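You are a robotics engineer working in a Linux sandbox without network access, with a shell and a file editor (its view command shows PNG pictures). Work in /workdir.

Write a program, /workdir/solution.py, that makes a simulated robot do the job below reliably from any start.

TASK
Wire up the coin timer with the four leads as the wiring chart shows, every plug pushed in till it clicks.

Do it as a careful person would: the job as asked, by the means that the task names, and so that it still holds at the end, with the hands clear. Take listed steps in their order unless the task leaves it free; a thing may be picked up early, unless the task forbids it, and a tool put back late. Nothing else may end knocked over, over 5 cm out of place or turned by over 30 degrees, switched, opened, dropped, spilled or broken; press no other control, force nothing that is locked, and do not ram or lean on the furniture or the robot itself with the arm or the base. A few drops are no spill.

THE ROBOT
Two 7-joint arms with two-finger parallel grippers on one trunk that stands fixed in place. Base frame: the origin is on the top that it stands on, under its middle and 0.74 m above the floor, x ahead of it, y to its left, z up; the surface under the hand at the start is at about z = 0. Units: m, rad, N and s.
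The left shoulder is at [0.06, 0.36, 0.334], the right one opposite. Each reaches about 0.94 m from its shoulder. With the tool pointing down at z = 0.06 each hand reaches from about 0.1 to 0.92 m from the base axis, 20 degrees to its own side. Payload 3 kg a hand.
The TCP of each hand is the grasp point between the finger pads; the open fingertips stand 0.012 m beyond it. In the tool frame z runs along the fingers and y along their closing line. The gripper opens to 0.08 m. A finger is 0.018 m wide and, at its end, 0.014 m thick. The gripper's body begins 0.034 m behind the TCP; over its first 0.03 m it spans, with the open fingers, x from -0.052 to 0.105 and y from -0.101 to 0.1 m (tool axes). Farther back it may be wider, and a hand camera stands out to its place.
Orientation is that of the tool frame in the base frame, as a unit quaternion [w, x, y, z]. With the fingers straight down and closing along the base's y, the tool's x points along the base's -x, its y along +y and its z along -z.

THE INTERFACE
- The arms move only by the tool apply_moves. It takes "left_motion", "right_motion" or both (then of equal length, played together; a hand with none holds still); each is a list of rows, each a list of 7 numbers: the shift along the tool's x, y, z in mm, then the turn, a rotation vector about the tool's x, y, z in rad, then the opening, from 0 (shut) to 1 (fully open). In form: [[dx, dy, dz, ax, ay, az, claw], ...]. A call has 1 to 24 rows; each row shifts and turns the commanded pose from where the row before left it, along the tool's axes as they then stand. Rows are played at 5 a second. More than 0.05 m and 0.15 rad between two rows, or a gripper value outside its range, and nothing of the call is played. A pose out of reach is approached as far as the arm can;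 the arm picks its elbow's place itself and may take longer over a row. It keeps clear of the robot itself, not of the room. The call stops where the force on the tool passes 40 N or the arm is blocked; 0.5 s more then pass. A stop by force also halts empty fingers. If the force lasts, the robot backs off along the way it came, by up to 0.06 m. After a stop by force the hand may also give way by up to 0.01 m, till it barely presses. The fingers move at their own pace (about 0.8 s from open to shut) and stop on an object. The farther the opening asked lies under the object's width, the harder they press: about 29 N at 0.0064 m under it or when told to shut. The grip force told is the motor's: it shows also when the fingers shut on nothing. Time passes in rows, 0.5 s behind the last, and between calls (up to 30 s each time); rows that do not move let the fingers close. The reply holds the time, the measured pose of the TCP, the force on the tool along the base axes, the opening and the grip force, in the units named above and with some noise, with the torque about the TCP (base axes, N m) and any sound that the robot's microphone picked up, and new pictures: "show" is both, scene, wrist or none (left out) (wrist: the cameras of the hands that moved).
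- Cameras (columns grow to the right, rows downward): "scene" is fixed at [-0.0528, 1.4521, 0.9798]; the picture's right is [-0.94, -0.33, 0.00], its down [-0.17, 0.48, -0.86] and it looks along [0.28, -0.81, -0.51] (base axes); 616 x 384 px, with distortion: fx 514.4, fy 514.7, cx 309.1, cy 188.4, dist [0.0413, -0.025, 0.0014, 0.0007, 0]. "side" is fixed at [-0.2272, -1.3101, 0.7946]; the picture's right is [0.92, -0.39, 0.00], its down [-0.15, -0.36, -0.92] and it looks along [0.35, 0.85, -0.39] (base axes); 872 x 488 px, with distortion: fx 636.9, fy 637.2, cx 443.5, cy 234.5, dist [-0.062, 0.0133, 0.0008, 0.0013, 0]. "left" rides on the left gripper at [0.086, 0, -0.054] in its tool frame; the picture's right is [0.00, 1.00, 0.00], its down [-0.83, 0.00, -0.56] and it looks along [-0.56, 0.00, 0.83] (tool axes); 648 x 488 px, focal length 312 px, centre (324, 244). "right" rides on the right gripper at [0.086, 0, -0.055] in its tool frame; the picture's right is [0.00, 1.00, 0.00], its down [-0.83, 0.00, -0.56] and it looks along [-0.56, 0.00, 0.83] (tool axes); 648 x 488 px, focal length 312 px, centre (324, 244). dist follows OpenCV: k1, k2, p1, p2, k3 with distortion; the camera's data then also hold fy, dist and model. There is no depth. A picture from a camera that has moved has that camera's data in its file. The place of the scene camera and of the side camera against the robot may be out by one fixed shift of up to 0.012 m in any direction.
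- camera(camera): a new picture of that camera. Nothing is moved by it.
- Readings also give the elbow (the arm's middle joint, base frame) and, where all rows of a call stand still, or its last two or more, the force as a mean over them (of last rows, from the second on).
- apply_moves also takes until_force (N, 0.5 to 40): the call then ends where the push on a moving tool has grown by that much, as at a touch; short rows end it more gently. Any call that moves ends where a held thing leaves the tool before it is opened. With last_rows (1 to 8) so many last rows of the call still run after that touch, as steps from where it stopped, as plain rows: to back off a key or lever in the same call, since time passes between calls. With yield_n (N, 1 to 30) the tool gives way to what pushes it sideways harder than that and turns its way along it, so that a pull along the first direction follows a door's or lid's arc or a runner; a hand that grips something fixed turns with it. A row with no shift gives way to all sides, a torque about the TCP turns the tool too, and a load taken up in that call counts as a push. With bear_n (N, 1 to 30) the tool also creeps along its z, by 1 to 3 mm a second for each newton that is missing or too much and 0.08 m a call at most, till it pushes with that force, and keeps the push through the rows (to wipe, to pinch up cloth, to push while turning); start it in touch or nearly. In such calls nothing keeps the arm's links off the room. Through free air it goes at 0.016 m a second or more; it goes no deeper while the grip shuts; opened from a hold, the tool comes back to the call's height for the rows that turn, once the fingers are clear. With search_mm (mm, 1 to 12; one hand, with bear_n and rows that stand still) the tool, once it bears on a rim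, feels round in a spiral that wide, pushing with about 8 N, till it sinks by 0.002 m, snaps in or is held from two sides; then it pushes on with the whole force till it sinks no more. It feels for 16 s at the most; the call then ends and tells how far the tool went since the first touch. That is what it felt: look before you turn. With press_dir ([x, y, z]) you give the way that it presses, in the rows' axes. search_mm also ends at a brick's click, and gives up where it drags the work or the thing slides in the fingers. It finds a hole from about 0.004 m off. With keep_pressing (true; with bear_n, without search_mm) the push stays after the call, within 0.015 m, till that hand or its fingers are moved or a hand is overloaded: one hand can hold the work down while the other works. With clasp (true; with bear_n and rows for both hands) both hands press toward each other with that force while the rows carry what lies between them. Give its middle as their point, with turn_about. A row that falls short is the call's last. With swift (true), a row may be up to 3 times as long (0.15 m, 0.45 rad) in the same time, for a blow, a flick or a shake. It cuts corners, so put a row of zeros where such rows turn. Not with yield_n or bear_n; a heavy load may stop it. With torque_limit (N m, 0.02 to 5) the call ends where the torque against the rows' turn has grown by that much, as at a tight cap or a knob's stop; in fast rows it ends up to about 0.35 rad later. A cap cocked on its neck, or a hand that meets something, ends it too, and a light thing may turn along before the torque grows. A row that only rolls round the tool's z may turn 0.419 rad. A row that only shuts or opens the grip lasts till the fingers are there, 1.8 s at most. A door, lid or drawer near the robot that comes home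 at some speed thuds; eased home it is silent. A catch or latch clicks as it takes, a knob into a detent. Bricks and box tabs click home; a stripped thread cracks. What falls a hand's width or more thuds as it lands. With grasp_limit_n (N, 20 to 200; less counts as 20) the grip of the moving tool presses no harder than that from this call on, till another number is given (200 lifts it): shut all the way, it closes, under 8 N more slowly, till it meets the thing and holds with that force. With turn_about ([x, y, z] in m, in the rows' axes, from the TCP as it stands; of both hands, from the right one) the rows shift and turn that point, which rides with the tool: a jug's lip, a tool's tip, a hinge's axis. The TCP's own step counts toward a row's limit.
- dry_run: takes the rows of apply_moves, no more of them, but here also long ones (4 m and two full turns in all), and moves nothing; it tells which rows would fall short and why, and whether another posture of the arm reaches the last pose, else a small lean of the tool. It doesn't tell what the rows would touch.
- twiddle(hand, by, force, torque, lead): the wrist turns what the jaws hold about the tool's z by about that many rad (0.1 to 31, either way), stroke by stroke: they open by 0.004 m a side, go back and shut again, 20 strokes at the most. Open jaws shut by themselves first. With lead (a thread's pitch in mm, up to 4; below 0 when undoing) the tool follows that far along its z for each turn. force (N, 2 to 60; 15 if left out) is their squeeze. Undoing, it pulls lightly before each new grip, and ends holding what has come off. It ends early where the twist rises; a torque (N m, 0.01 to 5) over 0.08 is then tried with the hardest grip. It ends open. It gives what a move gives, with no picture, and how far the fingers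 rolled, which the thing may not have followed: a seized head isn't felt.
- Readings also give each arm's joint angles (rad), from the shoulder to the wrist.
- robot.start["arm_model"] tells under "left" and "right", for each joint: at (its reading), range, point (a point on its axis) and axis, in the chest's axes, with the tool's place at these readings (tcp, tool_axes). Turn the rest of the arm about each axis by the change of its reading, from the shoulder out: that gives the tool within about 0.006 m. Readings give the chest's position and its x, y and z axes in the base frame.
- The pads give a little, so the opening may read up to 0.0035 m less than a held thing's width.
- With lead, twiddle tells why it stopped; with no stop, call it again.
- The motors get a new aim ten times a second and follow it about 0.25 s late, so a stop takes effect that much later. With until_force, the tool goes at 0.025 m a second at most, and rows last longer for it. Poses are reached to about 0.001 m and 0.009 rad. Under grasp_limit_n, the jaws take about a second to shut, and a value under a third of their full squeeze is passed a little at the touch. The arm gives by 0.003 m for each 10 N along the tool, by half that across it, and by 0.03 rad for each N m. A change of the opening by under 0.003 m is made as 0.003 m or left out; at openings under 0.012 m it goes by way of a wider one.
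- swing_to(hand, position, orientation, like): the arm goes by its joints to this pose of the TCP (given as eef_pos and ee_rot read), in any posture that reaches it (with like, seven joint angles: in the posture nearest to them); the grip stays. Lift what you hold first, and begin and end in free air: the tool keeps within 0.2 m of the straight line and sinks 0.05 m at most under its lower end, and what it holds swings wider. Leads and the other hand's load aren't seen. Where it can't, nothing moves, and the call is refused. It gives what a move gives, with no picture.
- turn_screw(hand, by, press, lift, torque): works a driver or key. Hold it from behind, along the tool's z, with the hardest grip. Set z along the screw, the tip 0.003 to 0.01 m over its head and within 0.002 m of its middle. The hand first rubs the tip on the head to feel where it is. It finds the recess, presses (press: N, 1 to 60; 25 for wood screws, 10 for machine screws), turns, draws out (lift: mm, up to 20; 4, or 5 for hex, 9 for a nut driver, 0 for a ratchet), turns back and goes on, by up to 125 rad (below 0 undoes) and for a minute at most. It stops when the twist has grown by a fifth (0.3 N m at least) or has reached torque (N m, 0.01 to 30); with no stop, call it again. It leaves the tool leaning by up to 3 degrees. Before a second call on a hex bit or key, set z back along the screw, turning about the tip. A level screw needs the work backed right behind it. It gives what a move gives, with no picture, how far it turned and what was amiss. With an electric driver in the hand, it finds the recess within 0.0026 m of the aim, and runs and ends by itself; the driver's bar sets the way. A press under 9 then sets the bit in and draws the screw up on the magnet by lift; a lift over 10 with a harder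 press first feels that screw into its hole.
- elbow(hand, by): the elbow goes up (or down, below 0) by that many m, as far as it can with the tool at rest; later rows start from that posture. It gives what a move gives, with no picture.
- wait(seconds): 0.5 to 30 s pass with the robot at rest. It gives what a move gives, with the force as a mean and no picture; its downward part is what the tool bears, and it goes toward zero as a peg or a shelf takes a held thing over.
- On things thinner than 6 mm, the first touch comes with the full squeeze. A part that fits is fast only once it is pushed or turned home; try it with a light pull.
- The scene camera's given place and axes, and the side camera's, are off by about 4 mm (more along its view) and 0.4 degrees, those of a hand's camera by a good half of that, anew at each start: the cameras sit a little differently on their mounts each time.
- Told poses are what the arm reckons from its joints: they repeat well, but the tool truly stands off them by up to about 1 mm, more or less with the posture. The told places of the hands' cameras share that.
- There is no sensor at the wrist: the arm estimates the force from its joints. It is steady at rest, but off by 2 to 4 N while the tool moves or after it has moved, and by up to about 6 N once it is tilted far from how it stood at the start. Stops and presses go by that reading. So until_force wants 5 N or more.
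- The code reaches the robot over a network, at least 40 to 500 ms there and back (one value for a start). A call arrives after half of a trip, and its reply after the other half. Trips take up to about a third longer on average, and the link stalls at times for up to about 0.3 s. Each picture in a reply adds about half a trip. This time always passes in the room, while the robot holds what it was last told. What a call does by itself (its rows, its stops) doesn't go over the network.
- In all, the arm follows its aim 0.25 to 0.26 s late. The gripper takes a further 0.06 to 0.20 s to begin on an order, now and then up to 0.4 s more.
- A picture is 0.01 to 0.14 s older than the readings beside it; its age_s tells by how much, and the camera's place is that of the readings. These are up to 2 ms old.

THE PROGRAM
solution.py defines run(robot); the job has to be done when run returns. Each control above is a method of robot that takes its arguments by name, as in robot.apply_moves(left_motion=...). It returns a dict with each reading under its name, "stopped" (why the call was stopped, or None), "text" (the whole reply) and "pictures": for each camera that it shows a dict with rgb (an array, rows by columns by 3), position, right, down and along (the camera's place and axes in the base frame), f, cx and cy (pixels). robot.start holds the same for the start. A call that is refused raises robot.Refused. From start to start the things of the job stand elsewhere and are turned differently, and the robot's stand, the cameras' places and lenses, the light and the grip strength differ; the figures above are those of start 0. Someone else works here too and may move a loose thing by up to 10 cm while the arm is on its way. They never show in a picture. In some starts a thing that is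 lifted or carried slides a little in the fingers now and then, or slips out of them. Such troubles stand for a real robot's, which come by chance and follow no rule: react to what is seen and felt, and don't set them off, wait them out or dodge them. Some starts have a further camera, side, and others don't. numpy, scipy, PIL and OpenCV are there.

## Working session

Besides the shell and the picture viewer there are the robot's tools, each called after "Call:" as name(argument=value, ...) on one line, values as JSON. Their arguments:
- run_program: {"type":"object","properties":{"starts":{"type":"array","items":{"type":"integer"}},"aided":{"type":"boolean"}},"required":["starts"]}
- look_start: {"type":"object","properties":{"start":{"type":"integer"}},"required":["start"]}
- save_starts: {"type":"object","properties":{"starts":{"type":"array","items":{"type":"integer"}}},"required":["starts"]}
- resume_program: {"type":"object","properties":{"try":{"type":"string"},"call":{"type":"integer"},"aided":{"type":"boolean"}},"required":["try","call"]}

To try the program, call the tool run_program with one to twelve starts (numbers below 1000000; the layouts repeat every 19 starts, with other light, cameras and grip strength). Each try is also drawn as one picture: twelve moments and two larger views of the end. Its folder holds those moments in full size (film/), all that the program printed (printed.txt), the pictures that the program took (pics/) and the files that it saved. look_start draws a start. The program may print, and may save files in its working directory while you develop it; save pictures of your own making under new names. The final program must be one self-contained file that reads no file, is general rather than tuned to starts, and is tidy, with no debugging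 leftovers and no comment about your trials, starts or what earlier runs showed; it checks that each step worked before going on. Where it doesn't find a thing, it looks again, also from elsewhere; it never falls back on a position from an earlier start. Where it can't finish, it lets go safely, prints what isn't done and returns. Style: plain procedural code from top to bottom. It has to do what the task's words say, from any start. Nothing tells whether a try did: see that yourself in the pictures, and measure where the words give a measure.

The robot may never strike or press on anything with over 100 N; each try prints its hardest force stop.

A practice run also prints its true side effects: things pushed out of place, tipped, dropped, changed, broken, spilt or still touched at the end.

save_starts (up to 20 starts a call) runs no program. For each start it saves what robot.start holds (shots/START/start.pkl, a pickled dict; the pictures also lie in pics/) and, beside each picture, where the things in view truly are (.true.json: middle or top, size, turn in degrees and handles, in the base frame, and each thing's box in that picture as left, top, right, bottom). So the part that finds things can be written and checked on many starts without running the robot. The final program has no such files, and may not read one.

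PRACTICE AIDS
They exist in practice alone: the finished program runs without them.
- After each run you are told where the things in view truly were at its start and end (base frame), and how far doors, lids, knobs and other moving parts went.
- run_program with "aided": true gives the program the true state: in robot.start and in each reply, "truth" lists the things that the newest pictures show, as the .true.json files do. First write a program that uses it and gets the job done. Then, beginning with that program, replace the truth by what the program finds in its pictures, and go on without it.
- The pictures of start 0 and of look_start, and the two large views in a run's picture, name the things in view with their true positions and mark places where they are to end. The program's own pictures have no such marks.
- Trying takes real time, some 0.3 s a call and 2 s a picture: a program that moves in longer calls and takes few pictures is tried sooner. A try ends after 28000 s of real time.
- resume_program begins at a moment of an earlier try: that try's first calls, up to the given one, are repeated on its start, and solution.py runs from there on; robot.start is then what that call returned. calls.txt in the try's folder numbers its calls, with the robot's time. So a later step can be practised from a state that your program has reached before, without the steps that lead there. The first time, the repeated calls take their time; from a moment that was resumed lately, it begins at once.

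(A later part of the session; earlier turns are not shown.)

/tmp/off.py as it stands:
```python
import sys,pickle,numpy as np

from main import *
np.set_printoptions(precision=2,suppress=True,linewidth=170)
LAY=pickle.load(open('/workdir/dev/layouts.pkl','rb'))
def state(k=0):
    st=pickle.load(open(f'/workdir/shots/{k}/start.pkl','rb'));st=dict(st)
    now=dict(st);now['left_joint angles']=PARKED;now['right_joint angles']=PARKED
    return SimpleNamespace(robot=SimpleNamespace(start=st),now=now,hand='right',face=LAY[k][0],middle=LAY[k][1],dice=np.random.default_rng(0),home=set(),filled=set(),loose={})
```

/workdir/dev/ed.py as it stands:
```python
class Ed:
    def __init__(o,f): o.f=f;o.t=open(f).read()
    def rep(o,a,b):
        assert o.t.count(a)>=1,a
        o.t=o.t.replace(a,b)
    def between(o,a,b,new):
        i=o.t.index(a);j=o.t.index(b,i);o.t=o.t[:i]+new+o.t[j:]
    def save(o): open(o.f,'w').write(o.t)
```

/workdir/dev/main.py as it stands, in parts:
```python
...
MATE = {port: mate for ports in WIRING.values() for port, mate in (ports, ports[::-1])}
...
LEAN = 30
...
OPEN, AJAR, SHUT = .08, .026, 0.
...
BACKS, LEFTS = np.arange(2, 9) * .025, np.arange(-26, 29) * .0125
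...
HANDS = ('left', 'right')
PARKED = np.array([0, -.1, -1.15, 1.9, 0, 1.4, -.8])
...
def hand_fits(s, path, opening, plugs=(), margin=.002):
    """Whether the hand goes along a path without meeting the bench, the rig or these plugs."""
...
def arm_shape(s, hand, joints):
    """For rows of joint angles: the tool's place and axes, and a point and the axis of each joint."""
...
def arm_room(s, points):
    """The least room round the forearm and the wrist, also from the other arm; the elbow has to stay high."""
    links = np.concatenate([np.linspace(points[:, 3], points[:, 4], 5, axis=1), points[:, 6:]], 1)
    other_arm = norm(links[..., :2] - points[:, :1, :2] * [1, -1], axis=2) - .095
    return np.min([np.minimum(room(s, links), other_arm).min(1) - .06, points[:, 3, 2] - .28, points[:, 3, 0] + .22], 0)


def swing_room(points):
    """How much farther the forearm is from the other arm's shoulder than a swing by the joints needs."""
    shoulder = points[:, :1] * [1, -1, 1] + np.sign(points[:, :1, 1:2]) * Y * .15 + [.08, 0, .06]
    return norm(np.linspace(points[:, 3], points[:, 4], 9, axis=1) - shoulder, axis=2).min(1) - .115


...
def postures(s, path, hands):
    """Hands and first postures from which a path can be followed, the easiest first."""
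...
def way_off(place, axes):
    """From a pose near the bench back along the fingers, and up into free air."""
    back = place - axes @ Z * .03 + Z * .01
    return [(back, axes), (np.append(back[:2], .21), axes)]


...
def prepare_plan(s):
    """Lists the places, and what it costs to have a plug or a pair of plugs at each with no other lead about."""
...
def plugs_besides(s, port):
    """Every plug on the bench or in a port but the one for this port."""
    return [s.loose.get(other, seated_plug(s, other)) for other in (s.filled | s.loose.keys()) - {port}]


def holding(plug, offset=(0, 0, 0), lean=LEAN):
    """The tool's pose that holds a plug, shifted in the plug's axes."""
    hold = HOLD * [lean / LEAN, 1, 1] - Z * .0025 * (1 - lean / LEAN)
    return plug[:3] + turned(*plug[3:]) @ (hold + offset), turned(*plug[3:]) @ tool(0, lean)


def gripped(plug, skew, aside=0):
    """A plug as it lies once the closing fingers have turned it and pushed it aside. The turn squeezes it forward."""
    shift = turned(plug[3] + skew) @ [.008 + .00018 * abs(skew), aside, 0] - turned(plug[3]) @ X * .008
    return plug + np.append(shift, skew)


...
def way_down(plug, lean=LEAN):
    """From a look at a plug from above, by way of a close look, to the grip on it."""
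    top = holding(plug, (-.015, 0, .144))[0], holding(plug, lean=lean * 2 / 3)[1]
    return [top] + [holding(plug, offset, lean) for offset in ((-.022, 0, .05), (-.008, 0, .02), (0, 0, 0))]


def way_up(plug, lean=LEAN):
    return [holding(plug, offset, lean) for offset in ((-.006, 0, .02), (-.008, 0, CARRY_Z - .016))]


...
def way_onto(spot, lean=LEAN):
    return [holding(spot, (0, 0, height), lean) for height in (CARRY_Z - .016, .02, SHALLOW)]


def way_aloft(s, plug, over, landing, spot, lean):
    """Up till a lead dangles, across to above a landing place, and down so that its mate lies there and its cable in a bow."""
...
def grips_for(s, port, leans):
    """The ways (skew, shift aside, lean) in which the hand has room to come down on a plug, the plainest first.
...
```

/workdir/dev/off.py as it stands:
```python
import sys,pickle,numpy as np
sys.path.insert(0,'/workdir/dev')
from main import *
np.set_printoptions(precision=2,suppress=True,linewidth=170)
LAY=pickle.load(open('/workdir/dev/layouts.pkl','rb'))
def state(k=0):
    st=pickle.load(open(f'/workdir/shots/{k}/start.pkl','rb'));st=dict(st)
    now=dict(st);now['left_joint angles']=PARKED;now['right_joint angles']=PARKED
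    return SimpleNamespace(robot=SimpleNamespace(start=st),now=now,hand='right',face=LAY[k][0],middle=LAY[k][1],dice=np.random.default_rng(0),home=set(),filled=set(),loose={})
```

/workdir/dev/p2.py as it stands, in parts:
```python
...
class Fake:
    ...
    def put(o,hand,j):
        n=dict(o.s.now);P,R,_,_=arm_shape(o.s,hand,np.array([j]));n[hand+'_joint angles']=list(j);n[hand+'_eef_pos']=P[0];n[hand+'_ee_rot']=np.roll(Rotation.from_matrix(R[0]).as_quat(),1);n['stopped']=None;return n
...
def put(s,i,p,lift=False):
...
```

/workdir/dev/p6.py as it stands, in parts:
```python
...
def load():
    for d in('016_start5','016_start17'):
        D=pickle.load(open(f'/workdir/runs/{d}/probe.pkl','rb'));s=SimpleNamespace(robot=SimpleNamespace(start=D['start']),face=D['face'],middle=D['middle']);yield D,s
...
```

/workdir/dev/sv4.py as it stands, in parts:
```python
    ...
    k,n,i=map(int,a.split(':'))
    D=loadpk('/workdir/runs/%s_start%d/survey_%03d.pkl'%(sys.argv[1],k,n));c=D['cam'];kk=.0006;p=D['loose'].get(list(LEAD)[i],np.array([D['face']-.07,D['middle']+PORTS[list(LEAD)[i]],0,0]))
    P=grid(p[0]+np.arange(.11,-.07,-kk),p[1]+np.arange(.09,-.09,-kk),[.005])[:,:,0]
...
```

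```bash
cd /workdir/dev; cat p2.py | head -120; cat rs.py; ls /workdir/runs/023_start5 | head -80 | tr '\n' ' '
```

```text
# whole job on a stand-in robot with an ideal cable
from p1 import *
class Fake:
    class Refused(Exception): pass
    def __init__(o,s): o.s=s;o.start=s.robot.start
    def put(o,hand,j):
        n=dict(o.s.now);P,R,_,_=arm_shape(o.s,hand,np.array([j]));n[hand+'_joint angles']=list(j);n[hand+'_eef_pos']=P[0];n[hand+'_ee_rot']=np.roll(Rotation.from_matrix(R[0]).as_quat(),1);n['stopped']=None;return n
    def swing_to(o,hand,position,orientation,like): o.hops+=1;return o.put(hand,like)
    def dry_run(o,**k): return {'text':''}
    hops=0
O=[];LAST=[None]
def pk(s,port,skew,aside,lean,sh): O[-1]+=':'+s.hand[0]+'a'*(aside!=0)+('%+d'%skew if skew else '')+('' if lean in(10,30) else 'l%d'%lean);return None
M.pick_up=pk
m0=M.make_move
def put(s,i,p,lift=False):
    port=list(LEAD)[i];m=MATE[port];N=lambda v:NOISE*s.dice.normal(0,v)
    if p is None: s.filled.add(port);s.home.add(port);del s.loose[port];p=seated_plug(s,port)
    else: s.loose[port]=p+[N(.002),N(.002),0,N(4)-10*outward(i)*lift];p=s.loose[port]
    q=s.loose.get(m,seated_plug(s,m))
    if m in s.loose and not lift:
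        d=norm(q[:2]-p[:2])
        if d>.33: q[:2]=p[:2]+(q[:2]-p[:2])*.33/d;O[-1]+='drag%.0f'%((d-.33)*1000)
        g=outward(i^1)*(q[1]-p[1])
        if port in s.filled: q[0]+=max(.003,(s.face-q[0]-.06)*.17)+N(.002);q[1]+=outward(i^1)*(.005-(g-.08)*.11)+N(.002)
        q[3]=outward(i^1)*np.clip((g-.11)*290+N(8),-25,60)
    c=LEAD[port];B=bow(np.array([p,q] if i%2==0 else [q,p]));z=np.full(48,.007)
    for pt in s.filled.intersection(WIRING[c]):
        near=np.abs(B[:,1]-port_place(s,pt)[1])<.07;z[near]=(.003+.039*ramp(s.face-B[:,0],.13,.045))[near]
    s.cables[c]=np.c_[B,z]
def mm(s,i,place,mate):
    O.append(fm(s,(i,place,mate)));port=list(LEAD)[i]
    if port in s.filled: O[-1]+='PULL';s.filled.discard(port);s.home.discard(port);put(s,i,s.places[place].copy());return True
    r=m0(s,i,place,mate)
    if r is None: O[-1]='x'+O[-1];return None
    if s.rough[mate]: s.loose[MATE[port]]=s.places[mate]+NOISE*np.array([s.dice.normal(0,.012),s.dice.normal(0,.007),0,s.dice.normal(0,6)])+[0,0,0,-19*outward(i)]
    put(s,i,None if place==i else s.places[place].copy(),s.rough[mate]);return True
M.make_move=mm
NOISE=1;SEED=int(os.environ.get('SEED',0))
sw0=M.swing
def sw(s,g,p=None):
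    r=sw0(s,g,p)
    if not r: O.append('!sw'+s.hand[0])
    return r
M.swing=sw
if __name__=='__main__':
  for k in map(int,sys.argv[1:]):
    st=list(permutations(WIRING));s=synth(k,st[(k*7+SEED*5)%24]);s.robot=Fake(s);s.dice=np.random.default_rng(k+100*SEED);O.clear();O.append(''.join(c[0] for c in s.stack));t=time.time();n=0
    for h in('left','right'): s.now=s.robot.put(h,PARKED)
    while len(s.home)<8 and n<24:
        begin(s,[(np.array([s.face-.06,s.middle+.03,.36]),tool(0,-34))],[s.hand]);n+=1
        if not next_step(s): O.append('STUCK');break
    print(k,'n%d'%n,*O,'hops',s.robot.hops,'%.0fs'%(time.time()-t),flush=True)
import sys,glob
# rs.py RUN START CALL [steps]: solution.py that goes on from a saved state
d=glob.glob('/workdir/runs/%s_start%s'%(sys.argv[1],sys.argv[2]))[0];n=int(sys.argv[3])
t=open('/workdir/dev/main.py').read()+open('/workdir/dev/hook.py').read()+'\n_RES=(%d,%r)\n'%(n,open(d+'/state_%03d.pkl'%n,'rb').read())
if len(sys.argv)>4: t+='MOST_STEPS=%s\n'%sys.argv[4]
open('/workdir/solution.py','w').write(t)
calls.txt film film.png hand_050.pkl hand_068.pkl hand_106.pkl hand_134.pkl hand_193.pkl hand_276.pkl hand_310.pkl hand_408.pkl hand_451.pkl log.txt pics printed.txt solution.py state_014.pkl state_036.pkl state_054.pkl state_072.pkl state_091.pkl state_113.pkl state_141.pkl state_165.pkl state_200.pkl state_217.pkl state_227.pkl state_241.pkl state_260.pkl state_286.pkl state_317.pkl state_321.pkl state_323.pkl state_343.pkl state_357.pkl state_372.pkl state_388.pkl state_412.pkl state_438.pkl state_459.pkl state_472.pkl state_481.pkl state_493.pkl survey_017.pkl survey_039.pkl survey_058.pkl survey_076.pkl survey_095.pkl survey_117.pkl survey_145.pkl survey_168.pkl survey_204.pkl survey_221.pkl survey_231.pkl survey_245.pkl survey_264.pkl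 survey_290.pkl survey_321.pkl survey_323.pkl survey_325.pkl survey_347.pkl survey_361.pkl survey_375.pkl survey_392.pkl survey_419.pkl survey_441.pkl survey_463.pkl survey_475.pkl survey_485.pkl survey_497.pkl 
```

```bash
cd /workdir/dev; cat p1.py | head -60; cat > st.py <<'E'
# load a saved state
from p2 import *
import glob
def state(run,k,n):
    d='/workdir/runs/%s_start%d/'%(run,k);D=pickle.load(open(d+'state_%03d.pkl'%n,'rb'))
    s=SimpleNamespace(**D['s']);s.robot=SimpleNamespace(start=D['start']);s.now={}
    s.robot=Fake(s)
    for h in('left','right'): s.now=s.robot.put(h,PARKED)
    return s
E
cat > t1.py <<'E'
from st import *
s=state('023',5,321);prepare_plan(s)
print(s.loose)
np.set_printoptions(linewidth=200,precision=1,suppress=True)
for h in (0,1): print((s.hand_doubts[h].reshape(7,-1)[:,::-1][:,::2]*9).round().astype(int))
for port in('timer LOCK','LID LOCK'):
    G=grips_for(s,port,(10,30,0));print(port,G[:5]);plug=s.loose[port]
    for sk,a,lean in G[:3]:
        held=gripped(plug,sk,a);spot=np.array([s.face-.1,s.middle-.038,.007,0]);land=np.array([s.face-.125,s.middle-.188,.007,0])
        onto=way_onto(spot,lean)
        for over in (plug,s.loose[MATE[port]],plug[:3]-Y*.15):
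          al=way_aloft(s,plug,over,land,spot,lean);way=way_up(held,lean)+al+onto+way_off(*onto[-1])
          print(lean,hand_fits(s,way,AJAR-.007,plugs_besides(s,port)),[[len(postures(s,(way_down(held,lean)+way)[:n],[h])) for n in (1,4,6,7,8,9,12,20)] for h in HANDS])
E
OMP_NUM_THREADS=1 python t1.py
```

```text
from off import *
import main as M,time,sys,cv2,os
SH=['rL','rR','yL','yR','gL','gR','bL','bR']
def pl(s,p): return '%s(%.0f,%.0f)'%('~'*bool(s.rough[p]),(s.face-s.places[p,0])*1e3,(s.places[p,1]-s.middle)*1e3)
def fm(s,mv):
    i,p,m=mv;return SH[i]+('' if p==i else pl(s,p))+(pl(s,m) if s.rough[m] else '')
def tables(s):
    f='/tmp/reach6_%d_%d.pkl'%(s.face*100+.5,s.middle*100+.5)
    if not os.path.exists(f): size_up_reach(s);pickle.dump((s.hand_doubts,s.port_doubts,s.goals),open(f,'wb'))
    s.hand_doubts,s.port_doubts,s.goals=pickle.load(open(f,'rb'))
def synth(k,stack=('green','red','blue','yellow')):
    s=state(k);o={}
    for c,p in LAY[k][2]:o.setdefault(c,[]).append(p)
    s.cables={}
    for c,ports in WIRING.items():
        s.loose.update(zip(ports,o[c]));s.cables[c]=np.c_[bow(np.array(o[c])),np.zeros(48)]
    vars(s).update(clicked=False,misses=0,done=[],lifted=0,lean=LEAN,stack=stack,landed=set(),on_edge=set(),setbacks=dict.fromkeys(PORTS,0),unfit=dict.fromkeys(PORTS,0),moved=dict.fromkeys(WIRING,0))
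    tables(s);prepare_plan(s);return s
if __name__=='__main__':
    for k in (map(int,sys.argv[1:]) if sys.argv[1:] else range(19)):
        t=time.time();s=synth(k);t1=time.time();c,mv=plan(s)
        print('%2d %.0fs %.1fs c%.1f'%(k,t1-t,time.time()-t1,c),fm(s,mv),[g[5] for g in s.goals.values()],flush=True)
{'timer LOCK': array([ 0.33,  0.48,  0.01, -2.  ]), 'LID LOCK': array([0.29, 0.4 , 0.01, 2.  ])}
[[9 9 9 9 9 9 9 9 9 9 9 6 1 0 0 0 0 0 0 0 0 0 0 0 1 6 9 9]
 [9 9 9 9 9 9 9 9 9 9 9 8 5 1 0 0 0 0 0 0 0 0 0 0 1 6 9 9]
 [9 9 9 9 9 9 9 9 9 9 9 9 8 3 0 0 0 0 0 0 0 0 0 0 1 6 9 9]
 [9 9 9 9 9 9 9 9 9 9 9 9 9 6 3 0 0 0 0 0 0 0 0 0 1 6 9 9]
 [9 9 9 9 9 9 9 9 9 9 9 9 9 9 6 1 0 0 0 0 0 0 0 0 1 6 9 9]
 [9 9 9 9 9 9 9 9 9 9 9 9 9 9 8 4 1 0 0 0 0 0 0 0 1 6 9 9]
 [9 9 9 9 9 9 9 9 9 9 9 9 9 9 9 8 3 0 0 0 0 0 0 0 1 6 9 9]]
[[9 9 9 8 3 0 0 0 0 0 0 0 0 0 0 0 0 0 0 0 0 0 0 0 1 6 9 9]
 [9 9 9 8 3 0 0 0 0 0 0 0 0 0 0 0 0 0 0 0 0 0 0 0 1 6 9 9]
 [9 9 9 8 3 0 0 0 0 0 0 0 0 0 0 0 0 0 0 0 0 0 0 0 1 6 9 9]
 [9 9 8 5 1 0 0 0 0 0 0 0 0 0 0 0 0 0 0 0 0 0 0 1 5 8 9 9]
 [9 9 6 1 0 0 0 0 0 0 0 0 0 0 0 0 0 0 0 0 0 0 0 3 8 9 9 9]
 [9 9 8 5 5 4 4 4 3 0 0 0 0 0 0 0 0 0 0 0 0 0 3 6 9 9 9 9]
 [9 9 9 9 9 9 9 9 6 1 0 0 0 0 0 0 0 0 0 0 0 1 6 9 9 9 9 9]]
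timer LOCK [(np.int64(0), 0, 10), (np.int64(0), 0, 30), (np.int64(0), 0, 0), (np.int64(12), 0, 10), (np.int64(12), 0, 30)]
10 True [[0, 1, 0, 0, 0, 0, 0, 0], [0, 0, 0, 0, 0, 0, 0, 0]]
10 True [[2, 0, 0, 0, 0, 0, 0, 0], [0, 0, 0, 0, 0, 0, 0, 0]]
10 True [[0, 0, 0, 0, 0, 0, 0, 0], [0, 0, 0, 0, 0, 0, 0, 0]]
30 True [[3, 1, 1, 0, 0, 0, 0, 0], [0, 0, 0, 0, 0, 0, 0, 0]]
30 True [[3, 1, 1, 1, 0, 0, 0, 0], [0, 0, 0, 0, 0, 0, 0, 0]]
30 True [[2, 1, 1, 1, 0, 0, 0, 0], [0, 0, 0, 0, 0, 0, 0, 0]]
0 True [[0, 0, 0, 0, 0, 0, 0, 0], [0, 0, 0, 0, 0, 0, 0, 0]]
0 True [[0, 0, 0, 0, 0, 0, 0, 0], [0, 0, 0, 0, 0, 0, 0, 0]]
0 True [[0, 0, 0, 0, 0, 0, 0, 0], [0, 0, 0, 0, 0, 0, 0, 0]]
LID LOCK [(np.int64(0), 0, 10), (np.int64(0), 0, 0), (np.int64(-12), 0, 10), (np.int64(-12), 0, 0), (np.int64(12), 0, 10)]
10 True [[0, 0, 0, 0, 0, 0, 0, 0], [0, 0, 0, 0, 0, 0, 0, 0]]
10 True [[0, 0, 0, 0, 0, 0, 0, 0], [0, 0, 0, 0, 0, 0, 0, 0]]
10 True [[0, 0, 0, 0, 0, 0, 0, 0], [0, 0, 0, 0, 0, 0, 0, 0]]
0 True [[0, 0, 0, 0, 0, 0, 0, 0], [1, 0, 0, 0, 0, 0, 0, 0]]
0 True [[0, 0, 0, 0, 0, 0, 0, 0], [2, 0, 0, 0, 0, 0, 0, 0]]
0 True [[0, 0, 0, 0, 0, 0, 0, 0], [1, 2, 0, 1, 0, 0, 0, 0]]
10 True [[0, 0, 0, 0, 0, 0, 0, 0], [0, 0, 0, 0, 0, 0, 0, 0]]
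10 True [[0, 0, 0, 0, 0, 0, 0, 0], [0, 0, 0, 0, 0, 0, 0, 0]]
10 True [[0, 0, 0, 0, 0, 0, 0, 0], [0, 0, 0, 0, 0, 0, 0, 0]]
```

```bash
cd /workdir/dev; cat > t2.py <<'E'
from st import *
s=state('023',5,321)
print('rows back 50..200; cols y abs',[round(y,3) for y in np.arange(.3,.5,.025)])
for b in BACKS[::1]:
    o=[]
    for y in np.arange(.3,.5,.025):
        p=np.array([s.face-b,y,.007,0]);t=''
        for lean in (10,0):
            P=postures(s,way_down(p,lean)+way_off(*way_down(p,lean)[-1]),['right'])
            t+='%d'%len(P)
        if P:
            j=P[0][1][None];pts=arm_shape(s,'right',j)[2];t+=' %3.0f %3.0f'%(swing_room(pts)[0]*1000,arm_room(s,pts)[0]*1000)
        o.append('%-11s'%t)
    print('%3.0f'%(b*1000),*o)
E
OMP_NUM_THREADS=1 python t2.py; grep -h "dry" /workdir/runs/02[23]_start*/log.txt | cut -c1-150 | sort | uniq -c | sort -rn | head -30
```

```text
rows back 50..200; cols y abs [np.float64(0.3), np.float64(0.325), np.float64(0.35), np.float64(0.375), np.float64(0.4), np.float64(0.425), np.float64(0.45), np.float64(0.475)]
 50 40          50          30          30          00          00          00          00         
 75 45   2  65  34   0  65  35   1  65  43   1  65  00          00          00          00         
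100 43   0  68  23   0  68  34   0  68  22   0  68  20          00          00          00         
125 24   2  77  23   0  72  22   1  70  12   0  70  10          00          00          00         
150 22   2  53  11   1  48  23   0  45  11   1  45  01   0  49  00          00          00         
175 01   1  30  02   2  23  01   1  20  01   4  20  00          00          00          00         
200 00          00          00          00          00          00          00          00         
      1  820 #368   !dry rt: row 6, 7 (row 6: the arm would meet the robot's body; short by 0.022 m and 0.0 rad; no clear posture 
      1  301 #171   !dry rt: row 1, 2, 3, 4, 5, 7, 8, 9, 10, 11, 12 (row 1: the arm would meet the robot's body; short by 0.053 m 
      1  300 #169   !dry rt: row 1, 2, 3, 4, 5, 7, 8, 9, 10, 11, 12 (row 1: the arm would meet the robot's body; short by 0.053 m 
      1  299 #167   !dry rt: row 1, 2, 3, 4, 5, 7, 8, 9, 10, 11, 12 (row 1: the arm would meet the robot's body; short by 0.053 m 
      1  297 #165   !dry rt: row 1, 2, 3, 4, 5, 7, 8, 9, 10, 11, 12 (row 1: the arm would meet the robot's body; short by 0.053 m 
      1  296 #163   !dry rt: row 1, 2, 3, 4, 5, 7, 8, 9, 10, 11, 12 (row 1: the arm would meet the robot's body; short by 0.053 m 
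      1  294 #161   !dry rt: row 1, 2, 3, 4, 5, 7, 8, 9 (row 1: the arm would meet the robot's body; short by 0.053 m and 0.0 rad;
      1  292 #159   !dry rt: row 7, 8, 9, 10, 11, 12, 13, 14, 15 (row 7: the arm would meet the other arm; short by 0.038 m and 0.
      1  291 #157   !dry rt: row 7, 8, 9, 10, 11, 12, 13, 14, 15 (row 7: the arm would meet the other arm; short by 0.038 m and 0.
      1  289 #155   !dry rt: row 7, 8, 9, 10, 11, 12, 13, 14, 15 (row 7: the arm would meet the other arm; short by 0.038 m and 0.
      1  288 #153   !dry rt: row 7, 8, 9, 10, 11, 12 (row 7: the arm would meet the other arm; short by 0.036 m and 0.017 rad; ano
      1  286 #151   !dry rt: row 7, 8, 9, 10, 11, 12, 13, 14, 15 (row 7: the arm would meet the other arm; short by 0.036 m and 0.
      1  285 #149   !dry rt: row 7, 8, 9, 10, 11, 12, 13, 14, 15, 16 (row 7: the arm would meet the other arm; short by 0.036 m an
      1  283 #147   !dry rt: row 7, 8, 9, 10, 11, 12, 13, 14, 15 (row 7: the arm would meet the other arm; short by 0.036 m and 0.
      1  282 #145   !dry rt: row 7, 8, 9, 10, 11, 12, 13, 14, 15 (row 7: the arm would meet the other arm; short by 0.036 m and 0.
      1  278 #142   !dry rt: row 7, 8, 9, 10, 11, 12, 13, 14, 15 (row 7: the arm would meet the other arm; short by 0.036 m and 0.
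      1  277 #140   !dry rt: row 7, 8, 9, 10, 11, 12, 13, 14, 15 (row 7: the arm would meet the other arm; short by 0.036 m and 0.
      1  275 #138   !dry rt: row 7, 8, 9, 10, 11, 12, 13, 14, 15 (row 7: the arm would meet the other arm; short by 0.036 m and 0.
      1  274 #136   !dry rt: row 7, 8, 9, 10, 11, 12, 13, 14, 15, 16 (row 7: the arm would meet the other arm; short by 0.035 m an
      1  198 #98   !dry rt: row 1, 2, 3, 4, 5, 7, 8, 9, 10, 11, 12 (row 1: the arm would meet the robot's body; short by 0.053 m 
      1  197 #96   !dry rt: row 1, 2, 3, 4, 5, 7, 8, 9, 10, 11, 12 (row 1: the arm would meet the robot's body; short by 0.053 m 
      1  195 #94   !dry rt: row 1, 2, 3, 4, 5, 7, 8, 9, 10, 11, 12 (row 1: the arm would meet the robot's body; short by 0.053 m 
      1  194 #92   !dry rt: row 1, 2, 3, 4, 5, 7, 8, 9, 10, 11, 12 (row 1: the arm would meet the robot's body; short by 0.053 m 
      1  193 #90   !dry rt: row 1, 2, 3, 4, 5, 7, 8, 9, 10, 11, 12 (row 1: the arm would meet the robot's body; short by 0.053 m 
      1  191 #88   !dry rt: row 1, 2, 3, 4, 5, 7, 8, 9, 10 (row 1: the arm would meet the robot's body; short by 0.053 m and 0.0 
      1  189 #86   !dry rt: row 7, 8, 9, 10, 11, 12, 13, 14, 15 (row 7: the arm would meet the other arm; short by 0.038 m and 0.
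      1  188 #84   !dry rt: row 7, 8, 9, 10, 11, 12, 13, 14, 15 (row 7: the arm would meet the other arm; short by 0.038 m and 0.
      1  186 #82   !dry rt: row 7, 8, 9, 10, 11, 12, 13, 14, 15 (row 7: the arm would meet the other arm; short by 0.038 m and 0.
      1  185 #80   !dry rt: row 7, 8, 9, 10, 11, 12, 13, 14, 15 (row 7: the arm would meet the other arm; short by 0.038 m and 0.
      1  183 #78   !dry rt: row 7, 8, 9, 10, 11, 12, 13, 14, 15, 16 (row 7: the arm would meet the other arm; short by 0.038 m an
```

```bash
cd /workdir/dev; cat > t3.py <<'E'
from st import *
s=state('023',5,321)
for k in range(19):
    g=[p for c,p in LAY[k][2] if c=='green'];y=[p for c,p in LAY[k][2] if c=='yellow'];print(k,*['(%.0f %.0f %.0f)'%(p[0]*1e3,p[1]*1e3,p[3]) for p in g+y[-1:]],end=' | ')
print()
ys=np.arange(.2,.6,.04);print('   ',*['%-5.2f'%y for y in ys])
for b in BACKS[::2]:
    o=[]
    for y in ys:
        p=np.array([s.face-b,y,.007,0]);t=''
        for lean in (30,10,0):
            P=postures(s,way_down(p,lean)+way_up(p,lean),['left'])
            t+='%d'%min(9,len(P))
        o.append('%-5s'%t)
    print('%3.0f'%(b*1000),*o)
E
OMP_NUM_THREADS=1 python t3.py
```

```text
0 (362 394 9) (382 275 9) (377 -239 7) | 1 (407 300 -29) (349 195 -29) (276 -234 -30) | 2 (377 444 11) (401 326 11) (390 -157 -7) | 3 (351 292 14) (382 176 13) (339 -117 -23) | 4 (381 296 -19) (343 182 -16) (339 -205 -32) | 5 (339 480 6) (352 361 8) (388 -52 40) | 6 (422 435 -7) (407 316 -7) (270 -204 18) | 7 (389 403 -14) (360 286 -14) (305 -102 2) | 8 (385 500 4) (394 380 4) (301 -8 3) | 9 (388 313 0) (383 193 -3) (407 -249 11) | 10 (391 376 -33) (326 276 -33) (324 -294 -23) | 11 (380 309 14) (407 192 13) (309 -227 -4) | 12 (321 469 37) (393 373 37) (288 -172 9) | 13 (363 476 17) (397 361 17) (300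 -148 -5) | 14 (347 428 23) (384 316 24) (361 -274 -13) | 15 (357 341 -37) (285 245 -37) (325 -170 16) | 16 (291 389 37) (363 293 37) (279 -231 -16) | 17 (232 251 15) (264 136 12) (234 -295 -37) | 18 (404 489 -3) (396 369 -3) (350 -213 -26) | 
    0.20  0.24  0.28  0.32  0.36  0.40  0.44  0.48  0.52  0.56 
 50 220   300   200   000   100   000   200   200   366   469  
100 300   000   000   000   000   000   010   000   300   404  
150 130   010   000   000   000   000   000   000   110   300  
200 000   000   000   000   000   000   000   000   000   000  
```

```bash
cd /workdir/dev; python - <<'E'
from ed import Ed
e=Ed('main.py')
e.rep("Z * .0025 * (1 - lean / LEAN)","Z * .0025 * (1 - abs(lean) / LEAN)")
e.save()
E
cat > t3.py <<'E'
from st import *
s=state('023',5,321)
ys=np.arange(.2,.6,.04);print('   ',*['%-9.2f'%y for y in ys])
for b in BACKS[::1]:
    o=[]
    for y in ys:
        p=np.array([s.face-b,y,.007,0]);t=''
        for lean in (-10,-20,-30):
            spot=np.array([s.face-.125,.05,.007,0]);land=spot+[0,.12,0,0];onto=way_onto(spot,lean)
            path=way_down(p,lean)+way_up(p,lean)
            if not hand_fits(s,path,AJAR): t+='-- ';continue
            P=postures(s,path,['left'])
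            t+='%d'%min(9,len(P))
            P=postures(s,path+way_aloft(s,p,p,land,spot,lean)+onto+way_off(*onto[-1]),['left']) if P else []
            t+='%d '%min(9,len(P))
        o.append('%-9s'%t)
    print('%3.0f'%(b*1000),*o)
E
OMP_NUM_THREADS=1 python t3.py
```

```text
    0.20      0.24      0.28      0.32      0.36      0.40      0.44      0.48      0.52      0.56     
 50 -- -- --  -- -- --  -- -- --  -- -- --  -- -- --  -- -- --  -- -- --  -- -- --  -- -- --  95 -- -- 
 75 00 -- --  00 -- --  00 -- --  00 -- --  00 -- --  00 -- --  00 -- --  00 -- --  62 -- --  94 94 -- 
100 11 00 --  00 00 --  00 00 --  00 00 --  00 00 --  00 00 --  00 00 --  00 00 --  42 52 --  63 96 90 
125 00 10 00  00 00 00  00 00 00  00 00 00  00 00 00  00 00 00  00 00 00  00 00 00  00 42 50  42 42 90 
150 00 00 10  00 00 00  00 00 00  00 00 00  00 00 00  00 00 00  00 00 00  00 00 00  00 00 40  00 32 40 
175 00 00 00  00 00 00  00 00 00  -- 00 00  -- -- 00  -- 00 00  00 00 00  00 00 00  00 00 00  00 00 30 
200 00 00 00  00 00 00  -- 00 00  -- -- --  -- -- --  -- -- --  -- 00 00  00 00 00  00 00 00  00 00 00 
```

```bash
cd /workdir/dev; python - <<'E'
from ed import Ed
e=Ed('main.py')
e.rep("(1 - abs(lean) / LEAN)","(1 - lean / LEAN)")
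e.save()
import pickle,cv2,numpy as np
I=[cv2.imdecode(pickle.load(open('/workdir/runs/023_start5/survey_%d.pkl'%n,'rb'))['cam']['png'],1) for n in (321,323,325,204)]
cv2.imwrite('s.png',np.vstack([np.hstack(I[:2]),np.hstack(I[2:])]))
E
```

```text
(no output)
```

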